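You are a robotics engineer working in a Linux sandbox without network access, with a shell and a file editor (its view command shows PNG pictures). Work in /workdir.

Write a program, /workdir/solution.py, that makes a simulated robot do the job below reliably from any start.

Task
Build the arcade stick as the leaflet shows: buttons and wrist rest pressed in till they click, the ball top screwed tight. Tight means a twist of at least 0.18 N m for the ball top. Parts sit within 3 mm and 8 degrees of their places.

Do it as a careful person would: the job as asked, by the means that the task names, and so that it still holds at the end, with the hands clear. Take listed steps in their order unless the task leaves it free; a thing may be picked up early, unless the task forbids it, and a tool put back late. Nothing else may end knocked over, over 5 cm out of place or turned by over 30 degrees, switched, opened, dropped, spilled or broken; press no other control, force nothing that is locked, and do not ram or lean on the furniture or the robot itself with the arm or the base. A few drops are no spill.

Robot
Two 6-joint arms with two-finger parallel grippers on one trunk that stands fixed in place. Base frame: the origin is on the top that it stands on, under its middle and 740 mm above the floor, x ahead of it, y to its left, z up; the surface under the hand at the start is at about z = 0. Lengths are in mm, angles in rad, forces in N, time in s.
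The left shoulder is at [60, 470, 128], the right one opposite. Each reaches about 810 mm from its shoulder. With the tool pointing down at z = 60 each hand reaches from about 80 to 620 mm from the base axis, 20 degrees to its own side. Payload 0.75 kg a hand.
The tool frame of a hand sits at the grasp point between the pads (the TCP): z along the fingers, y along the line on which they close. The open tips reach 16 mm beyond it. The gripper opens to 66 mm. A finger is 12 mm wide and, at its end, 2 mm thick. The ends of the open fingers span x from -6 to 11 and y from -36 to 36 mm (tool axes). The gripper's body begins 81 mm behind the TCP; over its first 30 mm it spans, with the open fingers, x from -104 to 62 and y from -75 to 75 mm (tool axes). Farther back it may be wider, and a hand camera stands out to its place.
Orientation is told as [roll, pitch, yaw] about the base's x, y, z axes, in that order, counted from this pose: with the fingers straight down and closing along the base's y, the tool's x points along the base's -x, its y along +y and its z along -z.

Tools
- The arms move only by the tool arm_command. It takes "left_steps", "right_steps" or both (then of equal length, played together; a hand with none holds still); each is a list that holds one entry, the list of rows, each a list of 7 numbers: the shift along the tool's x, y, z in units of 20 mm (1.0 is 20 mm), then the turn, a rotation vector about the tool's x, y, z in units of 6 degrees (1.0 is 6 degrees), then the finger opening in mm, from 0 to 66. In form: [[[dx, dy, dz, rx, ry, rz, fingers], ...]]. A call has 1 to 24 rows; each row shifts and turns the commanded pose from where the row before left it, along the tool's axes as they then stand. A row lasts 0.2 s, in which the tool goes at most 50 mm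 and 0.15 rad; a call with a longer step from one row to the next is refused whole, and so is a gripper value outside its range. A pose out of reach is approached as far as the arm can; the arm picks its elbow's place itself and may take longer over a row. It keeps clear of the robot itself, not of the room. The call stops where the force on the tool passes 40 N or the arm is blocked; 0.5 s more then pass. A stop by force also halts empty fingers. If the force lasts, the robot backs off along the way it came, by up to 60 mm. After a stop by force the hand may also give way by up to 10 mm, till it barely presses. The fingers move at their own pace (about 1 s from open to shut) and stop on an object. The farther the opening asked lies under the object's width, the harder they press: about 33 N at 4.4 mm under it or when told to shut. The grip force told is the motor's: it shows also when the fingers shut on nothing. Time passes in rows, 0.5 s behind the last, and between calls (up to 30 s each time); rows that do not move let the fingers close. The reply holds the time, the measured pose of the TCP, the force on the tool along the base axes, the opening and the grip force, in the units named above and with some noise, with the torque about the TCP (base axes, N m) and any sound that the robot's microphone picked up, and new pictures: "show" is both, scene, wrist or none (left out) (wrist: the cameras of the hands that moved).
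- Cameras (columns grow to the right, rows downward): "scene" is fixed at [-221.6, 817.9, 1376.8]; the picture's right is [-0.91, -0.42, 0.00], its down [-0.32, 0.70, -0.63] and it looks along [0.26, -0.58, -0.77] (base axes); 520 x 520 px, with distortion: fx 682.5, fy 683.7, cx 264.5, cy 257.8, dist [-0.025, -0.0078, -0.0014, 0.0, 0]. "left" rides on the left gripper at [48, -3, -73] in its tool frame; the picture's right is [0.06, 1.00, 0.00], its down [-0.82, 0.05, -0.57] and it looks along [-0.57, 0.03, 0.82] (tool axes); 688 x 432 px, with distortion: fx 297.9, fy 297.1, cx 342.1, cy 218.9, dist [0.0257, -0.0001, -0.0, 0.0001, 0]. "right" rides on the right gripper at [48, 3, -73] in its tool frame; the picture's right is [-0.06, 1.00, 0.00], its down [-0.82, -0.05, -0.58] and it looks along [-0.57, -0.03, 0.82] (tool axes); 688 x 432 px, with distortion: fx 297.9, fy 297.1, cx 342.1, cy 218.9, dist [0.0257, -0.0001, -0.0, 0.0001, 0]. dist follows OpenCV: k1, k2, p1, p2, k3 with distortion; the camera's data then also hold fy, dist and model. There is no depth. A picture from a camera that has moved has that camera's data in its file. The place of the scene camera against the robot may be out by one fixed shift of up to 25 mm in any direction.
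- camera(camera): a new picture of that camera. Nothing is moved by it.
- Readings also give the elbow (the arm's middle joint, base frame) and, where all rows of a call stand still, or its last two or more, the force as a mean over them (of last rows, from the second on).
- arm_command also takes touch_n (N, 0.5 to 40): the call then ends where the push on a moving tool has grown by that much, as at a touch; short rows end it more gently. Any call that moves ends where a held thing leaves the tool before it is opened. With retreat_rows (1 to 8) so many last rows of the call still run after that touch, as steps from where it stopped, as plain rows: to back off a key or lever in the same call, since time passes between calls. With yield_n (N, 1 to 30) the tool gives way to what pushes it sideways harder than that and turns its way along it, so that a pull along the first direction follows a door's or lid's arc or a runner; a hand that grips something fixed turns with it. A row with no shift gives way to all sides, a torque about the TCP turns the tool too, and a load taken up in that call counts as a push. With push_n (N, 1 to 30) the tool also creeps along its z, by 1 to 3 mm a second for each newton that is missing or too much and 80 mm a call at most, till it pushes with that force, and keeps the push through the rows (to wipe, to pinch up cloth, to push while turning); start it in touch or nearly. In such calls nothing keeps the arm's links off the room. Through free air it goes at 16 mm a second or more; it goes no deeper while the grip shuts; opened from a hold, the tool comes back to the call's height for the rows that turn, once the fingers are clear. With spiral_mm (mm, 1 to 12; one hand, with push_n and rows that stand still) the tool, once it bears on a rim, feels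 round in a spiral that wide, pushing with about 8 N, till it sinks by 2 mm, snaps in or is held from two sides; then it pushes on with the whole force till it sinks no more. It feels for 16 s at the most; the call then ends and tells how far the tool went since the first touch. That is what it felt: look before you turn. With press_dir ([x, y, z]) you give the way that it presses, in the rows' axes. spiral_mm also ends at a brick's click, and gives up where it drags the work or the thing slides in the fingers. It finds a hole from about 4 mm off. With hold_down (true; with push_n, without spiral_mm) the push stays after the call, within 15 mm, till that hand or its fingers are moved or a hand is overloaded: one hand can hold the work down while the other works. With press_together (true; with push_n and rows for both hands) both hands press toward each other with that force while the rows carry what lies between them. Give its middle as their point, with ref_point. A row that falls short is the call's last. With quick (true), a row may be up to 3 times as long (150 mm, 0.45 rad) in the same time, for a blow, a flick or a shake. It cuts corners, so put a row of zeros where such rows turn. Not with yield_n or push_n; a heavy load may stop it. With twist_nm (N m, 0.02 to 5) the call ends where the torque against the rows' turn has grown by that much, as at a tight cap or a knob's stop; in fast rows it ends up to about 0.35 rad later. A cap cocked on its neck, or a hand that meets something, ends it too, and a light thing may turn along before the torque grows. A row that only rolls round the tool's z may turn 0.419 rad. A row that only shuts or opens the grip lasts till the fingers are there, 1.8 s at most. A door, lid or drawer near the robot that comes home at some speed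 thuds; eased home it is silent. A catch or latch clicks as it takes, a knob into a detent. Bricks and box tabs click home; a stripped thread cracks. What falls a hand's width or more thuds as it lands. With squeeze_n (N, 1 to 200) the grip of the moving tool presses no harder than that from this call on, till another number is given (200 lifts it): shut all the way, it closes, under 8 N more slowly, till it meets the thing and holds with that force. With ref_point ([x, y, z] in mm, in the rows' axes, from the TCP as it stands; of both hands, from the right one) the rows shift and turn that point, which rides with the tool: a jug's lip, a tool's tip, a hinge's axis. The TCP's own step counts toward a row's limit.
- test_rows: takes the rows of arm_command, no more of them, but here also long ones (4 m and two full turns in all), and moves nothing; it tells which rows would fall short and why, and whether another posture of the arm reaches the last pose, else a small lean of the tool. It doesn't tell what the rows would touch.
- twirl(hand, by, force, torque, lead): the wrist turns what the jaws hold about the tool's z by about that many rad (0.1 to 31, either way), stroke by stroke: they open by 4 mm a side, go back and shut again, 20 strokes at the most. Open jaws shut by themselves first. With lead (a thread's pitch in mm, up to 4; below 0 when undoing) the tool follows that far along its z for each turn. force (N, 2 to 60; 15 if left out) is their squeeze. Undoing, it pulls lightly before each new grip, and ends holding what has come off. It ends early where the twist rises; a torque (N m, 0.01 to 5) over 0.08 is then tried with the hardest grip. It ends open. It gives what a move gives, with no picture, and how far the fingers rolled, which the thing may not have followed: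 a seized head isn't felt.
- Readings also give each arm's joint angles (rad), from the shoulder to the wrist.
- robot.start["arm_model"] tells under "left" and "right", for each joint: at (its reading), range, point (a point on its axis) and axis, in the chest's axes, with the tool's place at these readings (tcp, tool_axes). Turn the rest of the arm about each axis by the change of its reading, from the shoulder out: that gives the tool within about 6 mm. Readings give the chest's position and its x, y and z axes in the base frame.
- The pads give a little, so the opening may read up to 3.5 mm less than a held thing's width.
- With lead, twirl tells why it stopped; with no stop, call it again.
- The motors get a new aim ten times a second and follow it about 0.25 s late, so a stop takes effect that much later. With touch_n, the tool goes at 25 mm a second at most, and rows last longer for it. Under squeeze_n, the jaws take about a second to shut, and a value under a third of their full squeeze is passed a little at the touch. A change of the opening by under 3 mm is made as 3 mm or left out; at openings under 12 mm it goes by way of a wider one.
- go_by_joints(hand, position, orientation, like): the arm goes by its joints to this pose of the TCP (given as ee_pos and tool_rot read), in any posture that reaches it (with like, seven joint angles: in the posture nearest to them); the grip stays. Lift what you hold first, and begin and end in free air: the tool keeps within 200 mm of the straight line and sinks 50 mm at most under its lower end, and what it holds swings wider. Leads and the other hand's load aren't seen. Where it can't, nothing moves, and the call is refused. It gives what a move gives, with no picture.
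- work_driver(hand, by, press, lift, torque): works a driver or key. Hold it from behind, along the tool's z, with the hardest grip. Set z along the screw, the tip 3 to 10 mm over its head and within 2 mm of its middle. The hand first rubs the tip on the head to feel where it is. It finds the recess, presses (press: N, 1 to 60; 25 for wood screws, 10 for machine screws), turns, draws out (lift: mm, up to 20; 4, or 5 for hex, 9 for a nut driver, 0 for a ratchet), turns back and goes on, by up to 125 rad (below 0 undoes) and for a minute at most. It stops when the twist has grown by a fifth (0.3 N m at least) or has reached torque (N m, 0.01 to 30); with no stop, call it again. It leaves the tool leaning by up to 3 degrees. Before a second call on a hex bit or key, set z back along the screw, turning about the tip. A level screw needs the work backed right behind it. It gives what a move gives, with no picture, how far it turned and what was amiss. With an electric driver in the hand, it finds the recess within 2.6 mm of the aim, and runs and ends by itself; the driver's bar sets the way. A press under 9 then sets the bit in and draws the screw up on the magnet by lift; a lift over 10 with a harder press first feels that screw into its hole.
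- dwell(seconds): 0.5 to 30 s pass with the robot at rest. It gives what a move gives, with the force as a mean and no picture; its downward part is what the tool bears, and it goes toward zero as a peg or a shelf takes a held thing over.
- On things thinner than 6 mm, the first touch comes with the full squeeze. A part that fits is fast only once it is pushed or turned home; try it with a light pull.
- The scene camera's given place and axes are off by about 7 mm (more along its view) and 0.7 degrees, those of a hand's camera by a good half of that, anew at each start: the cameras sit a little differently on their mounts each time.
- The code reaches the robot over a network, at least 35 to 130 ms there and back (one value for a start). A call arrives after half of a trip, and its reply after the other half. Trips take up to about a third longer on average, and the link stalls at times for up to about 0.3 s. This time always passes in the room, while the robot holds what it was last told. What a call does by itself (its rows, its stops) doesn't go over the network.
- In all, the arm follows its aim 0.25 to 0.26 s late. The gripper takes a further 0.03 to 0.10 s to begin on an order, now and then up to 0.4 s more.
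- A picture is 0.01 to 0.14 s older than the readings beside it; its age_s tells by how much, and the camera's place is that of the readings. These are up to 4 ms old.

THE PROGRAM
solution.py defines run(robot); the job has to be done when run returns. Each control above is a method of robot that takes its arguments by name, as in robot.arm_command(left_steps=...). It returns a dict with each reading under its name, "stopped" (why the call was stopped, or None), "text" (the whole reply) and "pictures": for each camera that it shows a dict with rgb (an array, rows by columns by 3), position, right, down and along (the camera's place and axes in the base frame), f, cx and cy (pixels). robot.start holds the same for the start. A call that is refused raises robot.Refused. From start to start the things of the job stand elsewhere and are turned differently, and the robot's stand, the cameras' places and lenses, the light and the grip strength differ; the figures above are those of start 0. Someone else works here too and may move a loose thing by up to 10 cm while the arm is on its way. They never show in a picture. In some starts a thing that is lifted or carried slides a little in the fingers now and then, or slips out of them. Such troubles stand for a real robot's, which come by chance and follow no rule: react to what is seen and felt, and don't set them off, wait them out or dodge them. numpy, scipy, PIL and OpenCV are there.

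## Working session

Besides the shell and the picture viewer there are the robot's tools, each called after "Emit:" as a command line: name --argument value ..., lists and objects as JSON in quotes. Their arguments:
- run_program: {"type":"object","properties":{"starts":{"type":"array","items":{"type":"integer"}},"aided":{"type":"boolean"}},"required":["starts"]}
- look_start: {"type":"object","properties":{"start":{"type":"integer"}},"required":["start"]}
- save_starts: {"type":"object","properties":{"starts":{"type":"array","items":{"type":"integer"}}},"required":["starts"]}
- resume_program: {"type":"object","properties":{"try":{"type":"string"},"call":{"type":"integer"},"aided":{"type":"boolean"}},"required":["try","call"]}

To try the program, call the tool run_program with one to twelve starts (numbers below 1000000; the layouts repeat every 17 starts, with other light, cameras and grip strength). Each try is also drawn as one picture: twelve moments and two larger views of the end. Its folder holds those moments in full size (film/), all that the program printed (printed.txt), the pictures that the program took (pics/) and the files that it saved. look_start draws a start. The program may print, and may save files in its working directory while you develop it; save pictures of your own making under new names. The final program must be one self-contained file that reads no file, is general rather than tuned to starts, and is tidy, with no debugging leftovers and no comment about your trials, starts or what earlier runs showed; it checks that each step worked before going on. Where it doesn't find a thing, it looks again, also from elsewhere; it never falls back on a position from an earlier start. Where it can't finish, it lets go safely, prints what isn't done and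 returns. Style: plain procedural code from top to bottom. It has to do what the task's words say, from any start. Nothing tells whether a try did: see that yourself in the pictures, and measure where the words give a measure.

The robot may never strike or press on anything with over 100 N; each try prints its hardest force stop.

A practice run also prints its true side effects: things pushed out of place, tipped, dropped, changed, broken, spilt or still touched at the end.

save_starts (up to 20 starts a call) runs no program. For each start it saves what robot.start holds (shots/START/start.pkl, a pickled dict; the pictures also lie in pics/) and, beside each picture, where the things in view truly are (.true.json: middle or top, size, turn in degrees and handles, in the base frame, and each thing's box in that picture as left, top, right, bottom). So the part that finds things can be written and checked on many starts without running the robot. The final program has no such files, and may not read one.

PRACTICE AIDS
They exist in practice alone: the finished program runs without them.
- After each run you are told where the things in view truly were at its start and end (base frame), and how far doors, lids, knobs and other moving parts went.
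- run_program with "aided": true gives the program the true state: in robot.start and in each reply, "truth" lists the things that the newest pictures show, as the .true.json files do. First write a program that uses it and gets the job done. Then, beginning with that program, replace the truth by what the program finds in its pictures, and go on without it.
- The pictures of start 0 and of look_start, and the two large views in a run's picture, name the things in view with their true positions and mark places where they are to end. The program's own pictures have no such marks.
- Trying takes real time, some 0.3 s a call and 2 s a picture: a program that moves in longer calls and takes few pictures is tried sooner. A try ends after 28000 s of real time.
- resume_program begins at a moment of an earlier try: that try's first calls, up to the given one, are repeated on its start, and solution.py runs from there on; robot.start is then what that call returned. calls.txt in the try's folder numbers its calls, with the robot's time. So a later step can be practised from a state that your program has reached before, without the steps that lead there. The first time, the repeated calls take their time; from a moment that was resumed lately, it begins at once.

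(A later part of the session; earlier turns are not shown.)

```bash
cd /workdir && cat dev/src/50_parts.py dev/src/55_room.py
```

```text
# ---------------------------------------------------------------- the parts

# A part's frame lies in its middle with z up as it is built in. Round parts: (radius, z) along the outline.
PROFILES = {
    "arcade button": [(14.3, -12.2), (16.4, 4.0), (16.4, 7.4), (12.4, 11.4), (8.0, 12.2)],
    "menu button": [(11.3, -12.2), (13.4, 4.0), (13.4, 7.4), (9.4, 11.4), (6.0, 12.2)],
    "sleeve": [(6.5, -13.4), (6.5, 13.4)],
    "dust disc": [(19.0, -1.0), (19.0, 1.0)],
    "ball top": [(17 * np.cos(angle), max(17 * np.sin(angle), -16.0)) for angle in np.radians(np.arange(-85, 90, 10))],
}
CLOUDS = {kind: np.vstack([radius * spokes(60) + z * UP for radius, z in profile]) for kind, profile in PROFILES.items()}
# The radius and the height of the dark line round a button's cap.
GROOVES, GROOVE_HEIGHT = {"arcade button": 12.8, "menu button": 9.8}, 7.4
REST_HALF = np.array([99.5, 14.5, 8.0])
BOARD_HALF = np.array([95.0, 28.0, 6.0])
PEG_SHOULDER, PEG_TOP, PEG_SPACING = 27.0, 34.0, 62.0
CLOUDS["wrist rest"] = np.array(list(product((-1, 1), repeat=3))) * REST_HALF
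# Mixes of red, green and blue in which each colour stands out from wood and from the case.
MIXES = {"red": (1, -1, 0), "orange": (1, -1, 0), "yellow": (0.4, 0.5, -1.2), "green": (-1, 1.4, -0.4),
         "blue": (-0.8, 0, 1), "white": (-0.3, 0, 1), "black": (-0.5, -0.5, 0)}


def hull(kind, spacing=7):
    """Points on a part's surface."""
    if kind == "wrist rest":
        return np.array(list(product(np.linspace(-1, 1, 15), (-1, 1), (-1, 1)))) * REST_HALF
    return CLOUDS[kind][::spacing]


def colour_mask(view, colour):
    image = colours(view)
    red, green, blue = image.transpose(2, 0, 1)
    total = red + green + blue + 20
    if colour == "white":
        return (blue > 0.745 * red) & (green > 0.88 * red) & (blue < 1.1 * red) & (total > np.where(blue < 0.93 * red, 280, 520))
    if colour == "black":
        return (total < 0.55 * cv2.morphologyEx(total, cv2.MORPH_CLOSE, np.ones((45, 45), np.uint8))) & (total < 200)
    return {"red": (red - np.maximum(green, blue) > 0.27 * total) & (green - blue < 0.09 * total),
            "orange": (red - green > 0.17 * total) & (green - blue > 0.07 * total),
            "yellow": (np.minimum(red, green) - blue > 0.21 * total) & (red - green < 0.17 * total),
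            "green": green - np.maximum(red, blue) > 0.09 * total,
            "blue": blue - np.maximum(red, green) > 0.13 * total}[colour]


def layers(view, colour):
    """The picture in the colour's mix, the colour's mask and the mask of what the fingers leave clear."""
    if colour not in view["layers"]:
        clear = clear_of_fingers(view, 2)
        view["layers"][colour] = (colours(view) @ np.float32(MIXES[colour]), colour_mask(view, colour) & clear, clear)
    return view["layers"][colour]


def log_shade(view):
    if "shade" not in view["layers"]:
        view["layers"]["shade"] = np.log(colours(view).sum(axis=2) + 20)
    return view["layers"]["shade"]


def rest_outline(view, frame):
    """Points of the wrist rest's orange pad that make its outline, and the direction of each edge."""
    shoulder = np.array([(0.0, 0.5)] + [(2.5 * np.cos(a) - 2.5, 5.5 + 2.5 * np.sin(a)) for a in np.radians(np.arange(0, 91, 15))])
    points, tangents = [], []
    for across, along, count in ((1, 0, 22), (0, 1, 6)):
        for side, station in product((1, -1), np.linspace(-1, 1, count) * (REST_HALF[along] - 6)):
            section = np.zeros((len(shoulder), 3))
            section[:, along], section[:, across] = station, side * (REST_HALF[across] - (0.8, 0.4)[across] + shoulder[:, 0])
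            section[:, 2] = shoulder[:, 1]
            points.append(section)
            tangents.append(np.cross(UP, side * np.eye(3)[across]))
    points = np.array(points)
    normals = edge_normals(view, carry(frame, points[:, -1]), -np.array(tangents) @ frame[:3, :3].T)[1]
    reach = (project(view, carry(frame, points)).reshape(len(points), -1, 2) * normals[:, None]).sum(axis=2)
    return points[np.arange(len(points)), reach.argmax(axis=1)], normals


def outline(view, kind, frame):
    """Points of a part that make its outline in a view, and the outward normals there."""
    if kind == "wrist rest":
        return rest_outline(view, frame)
    cloud, normals = CLOUDS[kind], spokes(48)[:, :2]
    if "button" in kind and "held" not in view and angle_between(view["camera"][:3, 3] - frame[:3, 3], frame[:3, 2]) < 1.05:
        cloud = cloud[cloud[:, 2] > 0]
    points = cloud[(project(view, carry(frame, cloud)) @ normals.T).argmax(axis=0)]
    if kind == "sleeve":
        flanks = np.flatnonzero(points[:, 2] != np.roll(points[:, 2], 1))
        points = np.vstack([points[::2]] + [points[flanks] * (1, 1, share) for share in np.linspace(-0.8, 0.8, 10)])
        normals = np.vstack([normals[::2]] + [normals[flanks]] * 10)
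    return points, normals


def unblocked(view, points):
    """Which points neither the case nor the wrist rest hides."""
    result = np.ones(len(points), bool)
    for frame, half in view.get("blocks", ()):
        eye, ends = carry(inverse(frame), view["camera"][:3, 3]), carry(inverse(frame), points)
        crossings = np.array([(side * half - eye) / (ends - eye + 1e-9) for side in (-1, 1)])
        enter, leave = crossings.min(axis=0).max(axis=1), crossings.max(axis=0).min(axis=1)
        result &= (enter > leave) | ((1 - enter) * np.linalg.norm(ends - eye, axis=1) < 5) | (np.abs(ends) < half).all(axis=1)
    return result


def cover(view, things):
    """Mask of the pixels that parts, given by kind and pose, cover."""
    mask = np.zeros(view["picture"]["rgb"].shape[:2], np.uint8)
    for kind, frame in things:
        pixels = project(view, carry(frame, hull(kind, 1) * (1 + 2 / np.abs(CLOUDS[kind]).max(axis=0))))
        if (pixels[:, 0] > -1e4).any():
            cv2.fillConvexPoly(mask, cv2.convexHull(pixels[pixels[:, 0] > -1e4].astype(np.int32)), 1)
    return mask > 0


def match_groove(view, kind, frame, offsets, clear):
    """Matches the near half of the dark line round a button's cap; gives the matched edges and how many points show."""
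    ways = spokes(48)[spokes(48) @ unit(carry(inverse(frame), view["camera"][:3, 3]) * (1, 1, 0)) > 0.1]
    points = GROOVES[kind] * ways + GROOVE_HEIGHT * UP
    pixels, normals = edge_normals(view, carry(frame, points), np.cross(ways, UP) @ frame[:3, :3].T)
    before, line, after = (sample(log_shade(view), pixels[:, None] + normals[:, None] * (offsets + by)[:, None])
                           for by in (-2.5, 0, 2.5))
    offset, depth = peaks((before + after) / 2 - line - np.abs(before - after) / 3, offsets)
    good = inside(clear, pixels) & (depth > 0.06)
    return (points[good], (pixels + normals * offset[:, None])[good], normals[good]), inside(clear, pixels).sum()


def match_outline(view, part, frame, search):
    """Matches a part's outline to the picture; gives the matched edges and how many points show."""
    image, _, clear = layers(view, part["colour"])
    points, normals = outline(view, part["kind"], frame)
    pixels, offsets = project(view, carry(frame, points)), np.arange(-search, search + 0.1, 0.5)
    offset, height = peaks(-rises(image, pixels, normals, offsets), offsets)
    found = pixels + normals * offset[:, None]
    shown = inside(clear, pixels + normals) & inside(clear, pixels - normals) & unblocked(view, carry(frame, points))
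    good = shown & inside(clear, found + normals) & (height > 6)
    edges = (points[good], found[good], normals[good])
    if "held" in view and part["kind"] in GROOVES:
        line, count = match_groove(view, part["kind"], frame, offsets, clear)
        return joined(edges, line), shown.sum() + count
    return edges, shown.sum()


def fit_part(views, part, frame, slack, searches):
    """Fits a part's outline in the views; slack tells how far (mm, degrees) its pose may be from the guess.

    Gives the pose and, for each view, how many points of the outline fit and how many show."""
    free, change = np.flatnonzero(slack), np.zeros(np.count_nonzero(slack))

    def placed(values):
        return nudged(frame, np.eye(6)[free].T @ values)

    for search in searches:
        matches = [match_outline(view, part, placed(change), search) for view in views]

        def errors(values):
            moved = placed(values)
            return np.concatenate([misses(view, edges, frame=moved) for view, (edges, _) in zip(views, matches)])

        change = robust_fit(errors, lambda values: 2 * values / np.array(slack)[free], change, max(search / 5, 0.5))
    return placed(change), np.array([((np.abs(misses(view, edges, frame=placed(change))) < 1.0).sum(), shown)
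                                     for view, (edges, shown) in zip(views, matches)])


def filling(view, part, frame):
    """The share of a part's silhouette that has its colour, less that of a band round it."""
    _, mask, clear = layers(view, part["colour"])
    points, normals = outline(view, part["kind"], frame)
    shown = unblocked(view, carry(frame, points))
    pixels, normals, middle = project(view, carry(frame, points))[shown], normals[shown], project(view, frame[:3, 3])
    inner = np.vstack([middle + share * (pixels - 1.5 * normals - middle) for share in (0.55, 0.7, 0.85)])
    shares = [inside(mask, spots).sum() / max(inside(clear, spots).sum(), 1) for spots in (inner, pixels + 4 * normals)]
    return shares[0] - shares[1]


def lying(kind, spot, floor, axis):
    """The pose of a part with this axis that rests over a spot on a floor."""
    axes = turn_onto(UP, unit(np.array(axis, float)))
    return pose((spot[0], spot[1], floor - (CLOUDS[kind] @ axes.T)[:, 2].min()), axes)


def has_heading(kind, frame):
    """Whether a resting part's outline changes as it turns on the table."""
    return kind == "wrist rest" or (kind != "ball top" and abs(frame[2, 2]) < 0.7)


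def showing(views, part, frame):
    """The views in which a part at this pose would show, the nearest first."""
    spots = carry(frame, 8 * spokes(8))
    views = [view for view in views
             if (inside(layers(view, part["colour"])[2], project(view, spots), 6) & unblocked(view, spots)).mean() > 0.6]
    if part["kind"] == "sleeve":
        # Seen nearly end on, the sleeve's glossy flank mirrors the table.
        views = [view for view in views if abs(unit(view["camera"][:3, 3] - frame[:3, 3]) @ frame[:3, 2]) < 0.93] or views
    return sorted(views, key=lambda view: np.linalg.norm(view["camera"][:3, 3] - frame[:3, 3]))[:4]


def groove(view, frame):
    """How much darker the line is where an arcade button's cap would meet its rim."""
    eye = carry(inverse(frame), view["camera"][:3, 3])
    ways = spokes(36)[spokes(36) @ unit(eye * (1, 1, 0)) > -0.2]
    points = ways[:, None] * np.arange(7.0, 16.6, 0.5)[:, None] + GROOVE_HEIGHT * UP
    shade = sample(log_shade(view), project(view, carry(frame, points)).reshape(len(ways), -1, 2))
    dips = np.minimum(np.maximum.accumulate(shade, axis=1), np.maximum.accumulate(shade[:, ::-1], axis=1)[:, ::-1]) - shade
    return np.percentile(dips[:, 5:].max(axis=1), 35)


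def judge(views, part, frame):
    """Fits a resting part from a guess of its pose; gives a mark for the fit, 1 at best, and the pose."""
    views = showing(views, part, frame)
    likely = [view for view in views if filling(view, part, frame) > 0.15]
    if len(likely) < max(1, min(2, len(views) - 1)):
        return 0.0, frame
    turns = has_heading(part["kind"], frame)
    frame, marks = fit_part(likely, part, frame, (10, 10, 0.2 if part["kind"] == "wrist rest" else 1.5, 0, 0, 20 * turns), (7, 4, 2.5))[0], []
    for view in likely:
        own, ((fit, shown),) = fit_part([view], part, frame, (2, 2, 0, 0, 0, turns), (3, 2))
        marks.append(fit / (shown + 3) * max(filling(view, part, own), 0) ** 0.5)
    mark = sum(sorted(marks)[-2:]) / min(len(views), 2)
    if part["colour"] == "red" and frame[2, 2] > 0.7:
        grooved = np.mean([min(groove(view, frame), 0.2) for view in likely]) > 0.085
        mark *= 1.0 if grooved == (part["kind"] == "arcade button") else 0.6
    return mark, frame


def blobs(view, part):
    """The middles of the patches in a view that have a part's colour and about its size."""
    mask = cv2.morphologyEx(layers(view, part["colour"])[1].astype(np.uint8), cv2.MORPH_OPEN, np.ones((3, 3), np.uint8))
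    _, _, stats, middles = cv2.connectedComponentsWithStats(mask)
    reach = np.linalg.norm(at_height(view, middles, 15.0) - view["camera"][:3, 3], axis=1) / view["picture"]["f"]
    share = stats[:, cv2.CC_STAT_AREA] * reach ** 2 / np.ptp(CLOUDS[part["kind"]][:, 0]) ** 2
    return middles[1:][(share[1:] > 0.2) & (share[1:] < 6)]


def floor_under(world, spot, part):
    """The height of what a part at this spot stands on: the table, the case, the wrist rest or a peg."""
    rest = world["rest"]["frame"]
    if part["kind"] == "dust disc" and abs(spot[2] - PEG_SHOULDER) < 8:
        return PEG_SHOULDER
    if part["kind"] != "wrist rest" and rest is not None and (np.abs(carry(inverse(rest), spot)[:2]) < REST_HALF[:2]).all():
        return rest[2, 3] + REST_HALF[2]
    return CASE_TOP * (np.abs(carry(inverse(world["case"]), spot)[:2]) < CASE_HALF).all()


def guesses(world, views, part, upset):
    """Poses that a part might have at the patches of its colour: upright, or upset."""
    kind, tried = part["kind"], []
    axes = [UP] + upset * {"sleeve": [*spokes(12)[:6]], "ball top": [], "dust disc": []}.get(kind, [-UP, *spokes(12) + 0.12 * UP])
    floors = (0.0, 2 * REST_HALF[2], CASE_TOP) + (PEG_SHOULDER,) * (kind == "dust disc")
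    for view, floor in product(views, floors):
        for pixel, axis in product(blobs(view, part), axes):
            height = lying(kind, UP, floor, axis)[2, 3]
            spot = at_height(view, pixel, height)[0]
            if abs(floor_under(world, spot, part) - floor) > 5 or not within_job(world, spot):
                continue
            if floor == CASE_TOP and at_seat(world, spot):
                continue
            if not any(np.linalg.norm(spot - other) < 5 and way is axis for other, way in tried):
                tried.append((spot, axis))
                yield lying(kind, spot, floor, axis)


def at_seat(world, spot):
    """Whether a spot lies over one of the case's holes, its recess or its lever."""
    local = carry(inverse(world["case"]), spot)[:2]
    return ((np.abs(local - RECESS[:2]) < REST_HALF[:2] + 4).all()
            or any(np.linalg.norm(local - part["seat"][:2]) < 17 for part in world["parts"]))


def within_job(world, spot):
    """Whether a spot is in the arms' reach and clear of the leaflet and of other work."""
    column, row = np.round((spot[:2] - MAP_CORNER) / MAP_CELL).astype(int)
    return np.hypot(*spot[:2]) < 720 and 0 <= row < MAP_SHAPE[0] and 0 <= column < MAP_SHAPE[1] and world["clutter"][row, column] < 18


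def candidates(world, views, part, upset):
    """Marks and poses of what looks like a part in the views."""
    if part["kind"] == "wrist rest":
        return [judge(views, part, guess_rest(views))]
    return [judge(views, part, frame) for frame in guesses(world, views, part, upset)]


def guess_rest(views):
    seen, known = np.zeros((2, *MAP_SHAPE), np.float32)
    for view in views:
        mask, clear = level_map(view, layers(view, "orange")[1].astype(np.float32), 13.0)
        seen, known = seen + mask * clear, known + clear
    return best_bar((seen - 0.3 * known) / (known + 0.2), REST_HALF)


def find_board(views):
    """The pose of the peg board, whose wood is redder than the table's."""
    tint, known = np.zeros((2, *MAP_SHAPE), np.float32)
    for view in views:
        image, clear = level_map(view, colours(view), 2 * BOARD_HALF[2])
        red, green, blue = image.transpose(2, 0, 1) + 2
        clear &= (blue < 0.73 * red) & (blue > 0.35 * red) & (green > 0.74 * red) & (green > 50)
        tint, known = tint + clear * (red - green) / (red + green), known + clear
    tint /= known + 1e-3
    return best_bar(np.clip(tint - np.median(tint[known > 0]), 0, 0.035), BOARD_HALF)


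def best_bar(evidence, half):
    """The pose on the table at which a box of this half size covers the most evidence and has the least round it."""
    def bar(along, across):
        beyond = np.maximum(np.abs(along) - half[0], np.abs(across) - half[1])
        return [np.where(beyond < 0, 1.0, np.where(beyond < 15, -1.0, 0.0))]

    return shifted(best_placement([evidence], bar, 120, range(0, 180, 2))[1], half[2] * UP)


def list_parts():
    """The parts in the leaflet's order, each with its seat in the case's frame."""
    parts = [(f"{colour} {kind}", kind, colour, (*place, -4.0))
             for colour, place, radius in BUTTONS for kind in ["arcade button" if radius > 13 else "menu button"]]
    parts += [("wrist rest", "wrist rest", "orange", RECESS + (0, 0, 3.0)), ("sleeve", "sleeve", "black", LEVER + (0, 0, 13.4)),
              ("dust disc", "dust disc", "white", LEVER + (0, 0, 1.0)), ("ball top", "ball top", "red", LEVER + (0, 0, 44.0))]
    return [{"name": name, "kind": kind, "colour": colour, "seat": np.array(seat, float), "frame": None, "hold": None, "built": False, "blocked": [],
             "edges": f"hole {index}" if "button" in kind else "recess" if kind == "wrist rest" else ""}
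            for index, (name, kind, colour, seat) in enumerate(parts)]


def mark_blocks(world, views):
    rest = world["rest"]["frame"]
    for view in views:
        view["blocks"] = [(shifted(world["case"], -CASE_TOP / 2 * UP), np.r_[CASE_HALF, CASE_TOP / 2])]
        view["blocks"] += [] if rest is None else [(rest, REST_HALF)]


def is_taken(world, colour, frame):
    """Whether a pose belongs to another part, or proved to be no part when seen from close by."""
    others = [part["frame"] for part in world["parts"] if part["colour"] == colour and part["frame"] is not None]
    return any(np.linalg.norm(other[:3, 3] - frame[:3, 3]) < 24 for other in others)


def find_parts(world, views, wanted):
    """Gives the wanted parts that have no pose the poses that fit best in the views."""
    for rests, upset, least in ((True, False, 0.4), (False, False, 0.62), (False, True, 0.5)):
        mark_blocks(world, views)
        missing = [part for part in wanted if part["frame"] is None and (part["kind"] == "wrist rest") == rests]
        found = [(mark * (1.0 if frame[2, 2] > 0.7 else 0.85), kind, colour, frame)
                 for kind, colour in sorted({(part["kind"], part["colour"]) for part in missing})
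                 for mark, frame in candidates(world, views, {"kind": kind, "colour": colour}, upset)]
        for mark, kind, colour, frame in sorted(found, key=lambda entry: -entry[0]):
            takers = [part for part in missing if part["frame"] is None and (part["kind"], part["colour"]) == (kind, colour)]
            if mark > least and takers and not is_taken(world, colour, frame):
                takers[0]["frame"], takers[0]["mark"] = frame, mark
# ---------------------------------------------------------------- room for the hands

LEAFLET_HALF, LEAFLET_DEPTH, LEAFLET_HEIGHT = 210.0, 195.0, 265.0
MARGINS = (0, 1, 2, 3, 5, 8)
WAYPOINTS = {"right": (290, -230, 100), "left": (290, 150, 100)}


def map_clutter(views, case):
    """A height map of what is not part of the job, and how far to the right the wall stands."""
    wood, paper, known = np.zeros((3, *MAP_SHAPE), np.float32)
    for view in views:
        image, clear = level_map(view, colours(view), 0.0)
        red, green, blue = image.transpose(2, 0, 1) + 2
        clear &= np.linalg.norm(MAP_SPOTS - view["camera"][:3, 3], axis=2) < 2.3 * view["camera"][2, 3]
        wood += clear & (blue < 0.73 * red) & (blue > 0.45 * red) & (green > 0.8 * red) & (green > 50)
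        paper += clear & (blue > 0.74 * red) & (green > 0.88 * red) & (green > 90)
        known += clear
    other = (wood < 0.3 * known) | (known == 0)
    other &= ~(np.abs(carry(inverse(case), MAP_SPOTS)[..., :2]) < CASE_HALF + 25).all(axis=2)
    other = cv2.medianBlur(other.astype(np.uint8), 11)
    for operation, size in ((cv2.MORPH_OPEN, 19), (cv2.MORPH_CLOSE, 31)):
        other = cv2.morphologyEx(other, operation, np.ones((size, size), np.uint8))
    heights = other * np.clip(cv2.distanceTransform(other, cv2.DIST_L2, 5) * MAP_CELL * 5 - 90, 20, 120)

    def foot(along, across):
        beyond = np.maximum(np.abs(along - 25) - 25, np.abs(across) - LEAFLET_HALF)
        return [1.0 * (beyond < 0), 1.0 * (beyond > 0) * (beyond < 15) * (along < 30) - (beyond < 0)]

    score, leaflet = best_placement([paper / (known + 0.1), wood / (known + 0.1)], foot, 235, range(-40, 41))
    if score > 800:
        along, across, _ = carry(inverse(leaflet), MAP_SPOTS).transpose(2, 0, 1)
        under = (along > 0) & (along < LEAFLET_DEPTH) & (np.abs(across) < LEAFLET_HALF + 3)
        heights[(along > -90) & (along < LEAFLET_DEPTH) & (np.abs(across) < LEAFLET_HALF + 90) & (paper > 0)] = 0
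        heights[(along > -90) & (along < 0) & (np.abs(across) < LEAFLET_HALF + 40)] = 0
        heights = np.where(under, np.minimum(2 * along + 8, LEAFLET_HEIGHT), heights)
    strip = (np.abs(MAP_SPOTS[0, :, 0] - 330) < 110)
    bare = wood[:, strip].sum(axis=1) > 0.5 * known[:, strip].sum(axis=1)
    wall = max(-MAP_SPOTS[np.argmax(np.convolve(bare, np.ones(5), "valid") == 5), 0, 1], 590.0)
    heights[(np.hypot(MAP_SPOTS[..., 0], MAP_SPOTS[..., 1]) < 42) | (MAP_SPOTS[..., 1] < 5 - wall)] = 600
    return heights, wall


def map_heights(world, without=None):
    """Height maps of all things but one part, widened by each of the margins."""
    heights = world["clutter"].copy()

    def add(frame, corners, top):
        cells = (carry(frame, corners)[:, :2] - MAP_CORNER) / MAP_CELL
        patch = cv2.fillConvexPoly(np.zeros(MAP_SHAPE, np.uint8), cv2.convexHull(np.round(16 * cells).astype(np.int32)), 1, shift=4)
        heights[patch > 0] = np.maximum(heights[patch > 0], top)

    add(world["case"], BOX_CORNERS, CASE_TOP)
    add(world["case"], LEVER + 4 * spokes(8), CASE_TOP + SHAFT_HEIGHT)
    add(world["board"], np.sign(BOX_CORNERS) * BOARD_HALF, 2 * BOARD_HALF[2])
    for peg in (-1, 1):
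        add(world["board"], 5 * spokes(8) + (peg * PEG_SPACING, 0, 0), PEG_TOP)
    for part in world["parts"]:
        frame = world["case"] @ pose(part["seat"]) if part["built"] else part["frame"]
        if part is not without and frame is not None:
            points = carry(frame, CLOUDS[part["kind"]])
            for top in np.unique(np.ceil(points[:, 2] / 4) * 4)[-3:]:
                add(pose(), points[points[:, 2] > top - 4], min(top, points[:, 2].max()))
    return [cv2.dilate(heights, cv2.getStructuringElement(cv2.MORPH_ELLIPSE, (2 * cells + 1,) * 2)) for cells in MARGINS]


def hand_points(opening):
    """Points on the hand's hull in the tool frame."""
    points = []
    for back, side, along, out in product((0, 6, 12, 20, 28, 38, 50, 65, 80), (1, -1), (0, 0.5, 1), (0, 1)):
        points.append(((1 - along) * (-1.5 - 0.36 * back) + along * (8.1 + 0.25 * back),
                       side * (opening / 2 + (2.7 + 0.4 * back if out else 0.1 * back)), 15.8 - back))
    for xs, ys, zs in (((-60, -30, 0, 31, 62), (-75, -50, -25, 0, 25, 50, 75), (-81, -111)),
                       ((-104, -82), (-50, -25, 0, 25, 50), (-95, -130)), ((40, 66), (-22, 0, 22), (-62,)),
                       ((-55, 55), (-45, 45), (-150, -200, -240))):
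        points += product(xs, ys, zs)
    return np.array(points, float)


def room_for(maps, points):
    """How many of the margins fit between these points and the things on the table."""
    cells = np.clip(np.round((points[:, :2] - MAP_CORNER) / MAP_CELL).astype(int), 0, np.array(MAP_SHAPE[::-1]) - 1)
    return sum((points[:, 2] > heights[cells[:, 1], cells[:, 0]]).all() for heights in maps)


def lifted(arm, frame, height):
    """A pose raised to a height, and drawn in or out as far as the arm's reach needs."""
    reach = wrist_reach(arm, frame) * (1, 1, 0)
    inward = unit(reach) * np.sign(340 - np.linalg.norm(reach))
    for back in range(0, 160, 8):
        goal = shifted(frame, max(height - frame[2, 3], 0) * UP + back * inward)
        if posture(arm, goal) is not None:
            return goal
    return None


def way_is_free(arm, maps, points, start, end):
    joints = [posture(arm, frame) + arm["offsets"] for frame in (start, end)]
    for frame in path_between(arm, *joints, 15.0):
        wrist = wrist_reach(arm, frame)
        if (room_for(maps[-2:], carry(frame, points) - 10 * UP) == 0
                or np.linalg.norm(wrist) > REACH + 10 or np.hypot(*wrist[:2]) < 90):
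            return False
    return True


def travel(world, arm, goal, part=None):
    """Takes the hand, with the part that it holds, up, across and down to a pose, no higher than it must."""
    maps, points, start = map_heights(world, part), hand_points(max(arm["width"], arm["grip"])), tool_pose(arm)
    if part is not None:
        points = np.vstack([points, carry(part["hold"], hull(part["kind"]))])
    if room_for(maps[:1], carry(goal, points)) == 0:
        return False
    waypoint = pose(WAYPOINTS[arm["name"]], tool_axes(0.0))
    for via, height in product(([], [waypoint]), range(int(min(start[2, 3], goal[2, 3])), 340, 15)):
        stops = [lifted(arm, frame, height) for frame in [start, *via, goal]]
        if all(stop is not None for stop in stops) and all(way_is_free(arm, maps, points, *leg) for leg in zip(stops, stops[1:])):
            for stop in stops + [goal]:
                if not np.allclose(stop, start, atol=0.01) and not move(arm, stop, 20.0 if stop is goal else 35.0):
                    withdraw(arm, 30 * UP)
                    return False
                start = stop
            return True
    return False
```

```bash
cd /workdir && cat dev/src/60_survey.py dev/src/70_handle.py
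```

```text
# ---------------------------------------------------------------- looking round

# Places of the tool (x, y, z, yaw, pitch) from which each camera surveys its part of the table.
LOOKOUTS = {
    "right": [(350, -180, 270, -1.2, 0.35), (350, -110, 270, -1.2, 0.35), (210, -250, 270, -1.2, 0.35),
              (150, -250, 270, -0.6, 0.35), (210, -110, 270, 0.0, 0.35), (210, -320, 270, 0.6, 0.35)],
    "left": [(280, 240, 270, -0.6, 0.35), (280, 170, 270, 0.0, 0.35), (210, 100, 270, 0.0, 0.6),
             (210, 30, 270, 0.6, 0.35)],
}
VARIATIONS = (0.0, 1.0, -1.0)
PARKING = {"right": (300, -440, 250), "left": (280, 400, 260)}


def park(arm):
    rise(arm)
    move(arm, pose(PARKING[arm["name"]], tool_axes(0.0)))


def rise(arm):
    goal = lifted(arm, tool_pose(arm), TRAVEL_HEIGHT)
    if tool_pose(arm)[2, 3] < TRAVEL_HEIGHT - 15 and goal is not None:
        move(arm, goal, 25)


def facing(arm, spot, axes, distance):
    """The tool's pose with these axes at which its camera looks at a spot from a distance."""
    return pose(spot - axes @ (arm["mount"][:3, 3] + distance * arm["mount"][:3, 2]), axes)


def sweep(arm, variation=0.0):
    views = []
    rise(arm)
    for x, y, z, yaw, pitch in LOOKOUTS[arm["name"]]:
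        if move(arm, pose((x + 30 * variation, y - 25 * variation, z - 30 * abs(variation)), tool_axes(yaw + 0.7 * variation, pitch))):
            views.append(look(arm))
    return views


def balance_colours(arm, views):
    """Takes the camera's colour cast from the wood of the table."""
    seen = []
    for view in views:
        image, known = level_map(view, view["picture"]["rgb"], 0.0)
        seen.append(image[known & (np.abs(MAP_SPOTS[..., :2] - (260, -180)) < (180, 320)).all(axis=2)].astype(float))
    seen = np.vstack(seen) + 1
    wood = seen[(seen[:, 0] > 1.1 * seen[:, 2]) & (seen[:, 1] > 0.72 * seen[:, 0]) & (seen[:, 1] > 60)]
    arm["gains"] = np.array([1.13, 1.0, 0.72]) / np.median(wood / wood[:, 1:2], axis=0)


def look_at_case(arm, case, count):
    """Looks at the case from postures that differ as much as they can."""
    options, taken, views = [], [arm["joints"]], []
    for yaw, pitch, roll, distance in product(np.arange(-2.2, 1.9, 0.4), (-0.45, -0.2, 0.1, 0.4), (-0.2, 0.2), (230, 290, 360)):
        goal = facing(arm, case[:3, 3] + 25 * np.array([np.cos(yaw), np.sin(yaw), 0]), tool_axes(yaw, pitch, roll), distance)
        x, y, z = goal[:3, 3]
        if z > TRAVEL_HEIGHT - 15 and 100 < x < 400 and np.hypot(x, y) > 170:
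            joints = posture(arm, goal)
            if joints is not None and abs(joints[5]) < 2.0 and joints[2] < 2.3:
                options.append((goal, joints))
    while options and len(views) < count:
        goal, joints = max(options, key=lambda option: min(np.linalg.norm((option[1] - other) * (2, 2, 2, 2, 2, 1)) for other in taken))
        taken.append(joints)
        move(arm, goal)
        views.append(look(arm))
    return views


def match_case(arms, views, case):
    """Matches the case's edges in the views, the surest first, calibrating as it goes."""
    for view in sorted(views, key=lambda view: np.linalg.norm(project(view, case[:3, 3]) - (344, 170))):
        if view.get("tried") or not inside(np.ones((432, 688), bool), project(view, case[:3, 3]))[0]:
            continue
        fit, view["tried"] = seek_case(view, case), True
        if fit is not None:
            view["edges"] = fit[1]
            if not any("edges" in other for other in views if other is not view):
                case = flat_pose(fit[0][0, 3], fit[0][1, 3], CASE_TOP, yaw_of(fit[0]))
            case = calibrate(arms, views, case)
    return case


def survey(right, left):
    """Looks the table over with both hands and calibrates them; gives the views and the case's pose."""
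    for arm in (right, left):
        renew_aim(arm)
    park(left)
    for _ in range(4):
        views, case = [], None
        for arm in (right, left):
            arm["offsets"] = np.zeros(6)
            own = sweep(arm)
            calibrate_mount(arm, own)
            balance_colours(arm, own)
            case = guess_case(own) if case is None else case
            own += look_at_case(arm, case, 3)
            park(arm)
            calibrate_mount(arm, own)
            views += own
            case = match_case([right] if arm is right else [right, left], views, case)
        # A last look with the first hand shows whether the case stood still throughout.
        views += look_at_case(right, case, 1)
        views[-1]["fingers"] = find_finger_edges(views[-1], 2)
        case = match_case([right, left], views, case)
        matched = [view for view in views if "edges" in view]
        if ("edges" in views[-1] and all(sum(view["arm"] is arm for view in matched) > 1 for arm in (right, left))
                and all(np.mean(misses(view, view["edges"], frame=case) ** 2) < 3.5 for view in matched)):
            return views, case
        print("The views of the case do not agree; looking again.")
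    raise Unfinished("the case was not found")


def look_down_at(world, arm, spot, count):
    """Views of a spot from above, with the hand turned another way for each."""
    options, views, yaws = [], [], []
    for yaw, pitch, distance in product(YAWS[::2], (0.5, 0.25, 0.0, -0.3), (230, 300)):
        goal = facing(arm, spot, tool_axes(yaw, pitch), distance)
        cost = ease(arm, goal)
        if cost is not None:
            options.append((cost + 6 * (0.5 - pitch), yaw, goal))
    maps = map_heights(world)
    for _, yaw, goal in sorted(options, key=lambda option: option[0]):
        if (len(views) < count and all(abs(wrapped(yaw - other)) > 0.9 for other in yaws)
                and room_for(maps[-1:], carry(goal, hand_points(OPEN)) - 15 * UP) and travel(world, arm, goal)):
            yaws.append(yaw)
            views.append(look(arm))
    return views


def follow_case(world, views):
    """Keeps track of the case in views that should show it; tells whether one of them did."""
    views = [view for view in views if inside(clear_of_fingers(view), project(view, carry(world["case"], case_edges()[0]))).mean() > 0.4]
    for anew in (False, True):
        guess = guess_case(views) if anew and views else world["case"]
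        for view in views:
            fit = seek_case(view, guess, world["parts"])
            if fit is not None:
                if np.abs(carry(fit[0], BOX_CORNERS) - carry(world["case"], BOX_CORNERS))[:, :2].max() > 5:
                    world["case"] = flat_pose(fit[0][0, 3], fit[0][1, 3], CASE_TOP, yaw_of(fit[0]))
                return True
    return False


def make_way(world, arm):
    """Parks the other arm."""
    other = world["left"] if arm is world["right"] else world["right"]
    goal = pose(PARKING[other["name"]], tool_axes(0.0))
    if np.linalg.norm((tool_pose(other) - goal)[:3, 3]) > 20 and not travel(world, other, goal):
        park(other)


def look_all_over(world, variation):
    """Finds the case and the loose parts afresh with both hands; tells whether the case was seen."""
    views = []
    for arm in (world["left"], world["right"]):
        make_way(world, arm)
        arm["grip"] = OPEN
        views += sweep(arm, variation)
    seen = follow_case(world, views[::-1])
    world["board"] = find_board(views)
    loose = [part for part in world["parts"] if not part["built"]]
    for part in loose:
        part["frame"], part["blocked"] = None, []
    find_parts(world, views, loose)
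    return seen


def find_case_again(world):
    """Looks for a case that is no longer where it was."""
    if not any(look_all_over(world, variation) for variation in VARIATIONS):
        raise Unfinished("the case was not found again")
    world["case lost"] = False


def search(world, part):
    """Looks for a part round where it was last seen, then all over the table and from other places."""
    spot = part.get("last seen")
    if spot is not None:
        arm = world["right"] if spot[1] < 60 - 0.35 * spot[0] else world["left"]
        make_way(world, arm)
        arm["grip"] = OPEN
        views = look_down_at(world, arm, spot, 2)
        follow_case(world, views)
        find_parts(world, views, [part])
    for variation in VARIATIONS:
        if part["frame"] is None:
            look_all_over(world, variation)
    if part["frame"] is None:
        raise Unfinished(f"the {part['name']} was not found")


# ---------------------------------------------------------------- taking parts and setting them down

# For each kind: the point on its axis that is gripped, where that point lies in the tool frame,
# and how far the hand may lean when it builds the part in.
GRIPS = {
    "arcade button": (5.0, (3.0, 0, 9.5), 0.46),
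    "menu button": (5.0, (3.0, 0, 9.5), 0.46),
    "wrist rest": (2.0, (3.0, 0, 11.5), 0.05),
    "sleeve": (7.0, (3.0, 0, 10.0), 0.2),
    "dust disc": (0.0, (3.0, 0, 11.5), 0.2),
    "ball top": (0.0, (0.0, 0, 7.0), 0.07),
}
YAWS = np.radians(np.arange(-180, 180, 15))
PITCHES = (0.0, -0.15, 0.15, -0.3, 0.3, -0.45, 0.45, -0.6, 0.6, -0.75, 0.75)
HOVER = 45.0
# What it costs to have room for only so many of the margins.
CRAMPED = (np.inf, 12, 6, 3, 1.5, 0.5, 0)


def is_endwise(kind, hold):
    """Whether a part is held by its ends."""
    return kind != "ball top" and abs(hold[1, 2]) > 0.7


def toward_hand(kind, frame, axes):
    """A part's pose, told end for end where it is the same both ways and its top points away from the hand."""
    flip = kind in ("sleeve", "dust disc") and frame[:3, 2] @ axes[:, 2] > 0
    return frame @ np.diag([-1.0, 1, -1, 1]) if flip else frame


def grasp_pose(kind, frame, axes):
    """The tool's pose, with these axes, that grips a resting part."""
    along, point, _ = GRIPS[kind]
    along *= not is_endwise(kind, axes.T @ frame[:3, :3])
    tool = pose(carry(toward_hand(kind, frame, axes), along * UP) - axes @ point, axes)
    floor = carry(frame, CLOUDS[kind])[:, 2].min()
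    if kind == "dust disc":
        floor = -np.inf if abs(floor - PEG_SHOULDER) < 4 or floor > CASE_TOP + 15 else floor - 1.3
    elif floor > CASE_TOP - 20:
        floor = max(floor, CASE_TOP)
    return shifted(tool, max(floor + 1.0 - carry(tool, [TIP_FRONT, TIP_REAR])[:, 2].min(), 0) * UP)


def breadth(kind, hold):
    """How wide a part is between the fingers."""
    return np.ptp(CLOUDS[kind] @ hold[1, :3])


def backed(tool, distance):
    return tool @ pose(-distance * UP)


def lean_of(hold):
    """The hand's pitch at which the part that it holds is upright."""
    return np.arctan2(hold[0, 2], -hold[2, 2])


def upright_axes(hold, yaw):
    """The tool's axes, at a yaw, at which the part that it holds is upright."""
    return turn(yaw * UP) @ turn_onto(TOOL_DOWN @ hold[:3, 2], UP) @ TOOL_DOWN


def can_build(world, arm, kind, hold, allowance=0.0):
    """Whether a part can be built in as this hand holds it."""
    return arm is world["right"] and angle_between(hold[:3, 2], -UP) < GRIPS[kind][2] + allowance


def ease(arm, tool):
    """A cost for the wrist's turn from the middle of its range and for stretching; None out of reach."""
    joints = posture(arm, tool)
    return None if joints is None else 0.25 * joints[5] ** 2 + 3 * max(0.6 - joints[2], 0)


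def plan_grasp(world, part):
    """The best grasp of a part: the arm, the tool's axes and the opening; None if there is none."""
    kind, frame, maps, best = part["kind"], part["frame"], map_heights(world, part), (np.inf, None)
    way = frame[:3, 0] if kind == "wrist rest" else frame[:3, 2]
    quarters = (0, 2) if kind in ("wrist rest", "ball top") else range(4)
    yaws = YAWS if np.hypot(*way[:2]) < 0.04 else np.arctan2(way[1], way[0]) + np.pi / 2 * np.array(quarters)
    for arm, yaw, pitch in product((world["right"], world["left"]), yaws, PITCHES[:3] if kind == "wrist rest" else PITCHES):
        axes = tool_axes(yaw, pitch)
        tool = grasp_pose(kind, frame, axes)
        costs = [ease(arm, place) for place in (tool, backed(tool, HOVER))]
        if None in costs:
            continue
        hold = inverse(tool) @ toward_hand(kind, frame, axes)
        cost = max(costs) + 4 * abs(pitch) + 8 * sum(np.abs(tool - other).max() < 12 and angle_between(axes[:, 0], other[:3, 0]) < 0.6
                                                     for other in part["blocked"])
        if not can_build(world, arm, kind, hold):
            cost += 25 if is_endwise(kind, hold) else 5 + 8 * max(abs(lean_of(hold)) - 0.7, 0)
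        for gap in (20, 14, 9):
            opening = breadth(kind, hold) + gap
            room = min(room_for(maps, carry(backed(tool, back), hand_points(wide)))
                       for back, wide in ((0, opening), (HOVER / 2, opening), (HOVER, OPEN)))
            if cost + 0.1 * (20 - gap) + CRAMPED[room] < best[0]:
                best = (cost + 0.1 * (20 - gap) + CRAMPED[room], (arm, axes, opening))
    return best[1]


def hand_view(view):
    """A view with its camera told in the tool frame."""
    return dict(view, camera=view["mount"], blocks=(), held=True)


def measure_hold(view, part):
    """Where a part sits in the fingers, from a view of that hand and where it sat before; None if it is not seen."""
    kind, best = part["kind"], (0.45, None)
    slack = {"wrist rest": (5, 0.1, 0, 0, 0, 1), "ball top": (5, 0.5, 1, 0, 0, 0)}.get(kind, (5, 0.5, 2, 0, 4, 0))
    for shift in ((0, 0, 0), (0, 0, 4), (4, 0, 0), (-4, 0, 0))[:1 if kind == "wrist rest" else 4]:
        fitted, ((fit, shown),) = fit_part([hand_view(view)], part, shifted(part["hold"], shift), slack, (12, 8, 5, 3, 2))
        if fit / (shown + 3) > best[0] + 0.03:
            best = (fit / (shown + 3), fitted)
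        if best[0] > 0.75:
            break
    return best[1]


def see_part(world, view, part):
    """A resting part's pose as a close view shows it, or None where it is not about where it was."""
    mark_blocks(world, [view])
    kind, frame = part["kind"], part["frame"]
    frame = pose(lying(kind, frame[:3, 3], floor_under(world, frame[:3, 3], part), frame[:3, 2])[:3, 3], frame[:3, :3])
    frame = fit_part([view], part, frame, (10, 10, 0, 0, 0, 10 * has_heading(kind, frame)), (24, 16, 10, 6))[0]
    mark, frame = judge([view], part, frame)
    return frame if mark > 0.55 else None


def look_closely(world, arm, part, axes):
    """A resting part's pose as the hand sees it from just above its grasp, or None."""
    above = backed(grasp_pose(part["kind"], part["frame"], axes), HOVER)
    for aside in (40, 20, 0) if part["kind"] == "sleeve" else (0, 30):
        if travel(world, arm, above @ pose((aside, 0, 0))):
            view = look(arm)
            frame = see_part(world, view, part)
            if frame is not None:
                hole = find_hole(view, frame[:3, 3])[1] if part["kind"] == "ball top" else None
                return frame if hole is None else pose(frame[:3, 3], turn_onto(UP, -hole))
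    return None


def still_holds(arm, part):
    """Whether a part is still between the fingers; if not, notes where it was lost."""
    if part["hold"] is not None and arm["width"] < 0.55 * breadth(part["kind"], part["hold"]):
        print(f"The {part['name']} slipped out of the fingers.")
        part["hold"], part["last seen"] = None, tool_pose(arm)[:3, 3] * (1, 1, 0)
    return part["hold"] is not None


def pick(world, arm, part, axes, opening):
    """Looks at a part from close by, takes it and lifts it; tells whether the hand has it."""
    kind, before, arm["grip"] = part["kind"], part["frame"], OPEN
    part["last seen"], part["frame"] = before[:3, 3], look_closely(world, arm, part, axes)
    frame = part["frame"]
    if frame is None or np.linalg.norm((frame - before)[:3, 3]) > 9 or angle_between(frame[:3, 2], before[:3, 2]) > 0.35:
        return False
    if has_heading(kind, frame):
        axes = frame[:3, :3] @ before[:3, :3].T @ axes
    tool, arm["grip"] = grasp_pose(kind, frame, axes), opening
    if move(arm, backed(tool, HOVER - 5), 15) and move(arm, backed(tool, 7), 5, touch_n=12) and settle(arm, tool, 0.8, 4):
        set_grip(arm, 0, squeeze_n=SQUEEZE.get(kind, 200))
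        hold = inverse(tool_pose(arm)) @ toward_hand(kind, frame, axes)
        if -6 < arm["width"] - breadth(kind, hold) < 2.5:
            part["hold"], part["frame"] = shifted(hold, (0, -hold[1, 3], 0)), None
            withdraw(arm, 30 * UP)
            return still_holds(arm, part)
        set_grip(arm, opening)
    part["blocked"].append(tool)
    withdraw(arm, HOVER * -axes[:, 2])
    return False


SQUEEZE = {"dust disc": 12}


def fetch(world, part):
    """Finds a part and takes it with the hand that suits it; gives that arm, or None."""
    if part["frame"] is None:
        search(world, part)
    grasp = plan_grasp(world, part)
    if grasp is None:
        part["last seen"], part["frame"] = part["frame"][:3, 3], None
        return None
    make_way(world, grasp[0])
    return grasp[0] if pick(world, grasp[0], part, *grasp[1:]) else None


def resting_axes(kind, hold, yaw):
    """The tool's axes, at a yaw, that stand a held part up, or else lay it as a step toward that."""
    lean, most = lean_of(hold), max(PITCHES)
    if is_endwise(kind, hold):
        return tool_axes(yaw)
    if abs(lean) < most and abs(hold[1, 2]) < 0.3:
        return upright_axes(hold, yaw)
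    if kind != "ball top" and abs(lean) > most + 0.25:
        lean -= np.sign(lean) * np.pi / 2
    return tool_axes(yaw, np.clip(lean, -most, most))


def plan_setting(world, arm, part):
    """The tool's pose that rests its part on a free patch of the table within the right hand's reach."""
    kind, hold, maps, best = part["kind"], part["hold"], map_heights(world, part), (np.inf, None)
    free, clear_of_tall = (cv2.distanceTransform(np.uint8(maps[0] <= height), cv2.DIST_L2, 5) * MAP_CELL for height in (0, 30))
    cost = (np.linalg.norm(MAP_SPOTS - tool_pose(arm)[:3, 3], axis=2) / 100
            - np.minimum(free, 80) / 10 - np.minimum(clear_of_tall, 130) / 20)[::8, ::8].ravel()
    spots = MAP_SPOTS[::8, ::8].reshape(-1, 3)
    usable = (free[::8, ::8].ravel() > 22) & (spots[:, 0] > 130) & (spots[:, 1] > -440)
    for one, reach in ((world["right"], 520), (arm, 560)):
        away = np.linalg.norm((spots - one["points"][1])[:, :2], axis=1)
        usable &= (away < reach) & (away > 230)
    for index in np.flatnonzero(usable)[np.argsort(cost[usable])][:80]:
        for yaw in YAWS[::2]:
            axes = resting_axes(kind, hold, yaw)
            frame = lying(kind, spots[index], 0.3, axes @ hold[:3, 2])
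            tool = pose(frame[:3, 3] - axes @ hold[:3, 3], axes)
            tool = shifted(tool, max(0.5 - carry(tool, [TIP_FRONT, TIP_REAR])[:, 2].min(), 0) * UP)
            total = cost[index] + CRAMPED[room_for(maps, carry(tool, hand_points(arm["width"] + 20)))]
            if kind == "wrist rest":
                total += CRAMPED[room_for(maps, carry(tool @ hold, hull(kind)) + UP)]
            if total < best[0]:
                costs = [ease(arm, place) for place in (tool, shifted(tool, 30 * UP))]
                if None not in costs and total + max(costs) < best[0]:
                    best = (total + max(costs), tool)
    return best[1]


def set_down(world, arm, part):
    """Rests a held part on the table, as nearly upright as the hand can, and lets go."""
    kind, seen = part["kind"], measure_hold(look(arm), part)
    part["hold"] = part["hold"] if seen is None else seen
    tool = plan_setting(world, arm, part)
    if tool is None or not travel(world, arm, shifted(tool, 25 * UP), part):
        return
    if move(arm, shifted(tool, 4 * UP), 5, touch_n=10):
        move(arm, tool, 2, False)
    if still_holds(arm, part):
        frame = tool_pose(arm) @ part["hold"]
        if kind != "ball top" and frame[2, 2] > 0.9:
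            frame[:3, :3] = turn_onto(frame[:3, 2], UP) @ frame[:3, :3]
        part["frame"], part["hold"], part["blocked"] = frame, None, []
        set_grip(arm, arm["width"] + 5)
    set_grip(arm, arm["grip"] + 12)
    withdraw(arm, HOVER * -tool[:3, 2])
```

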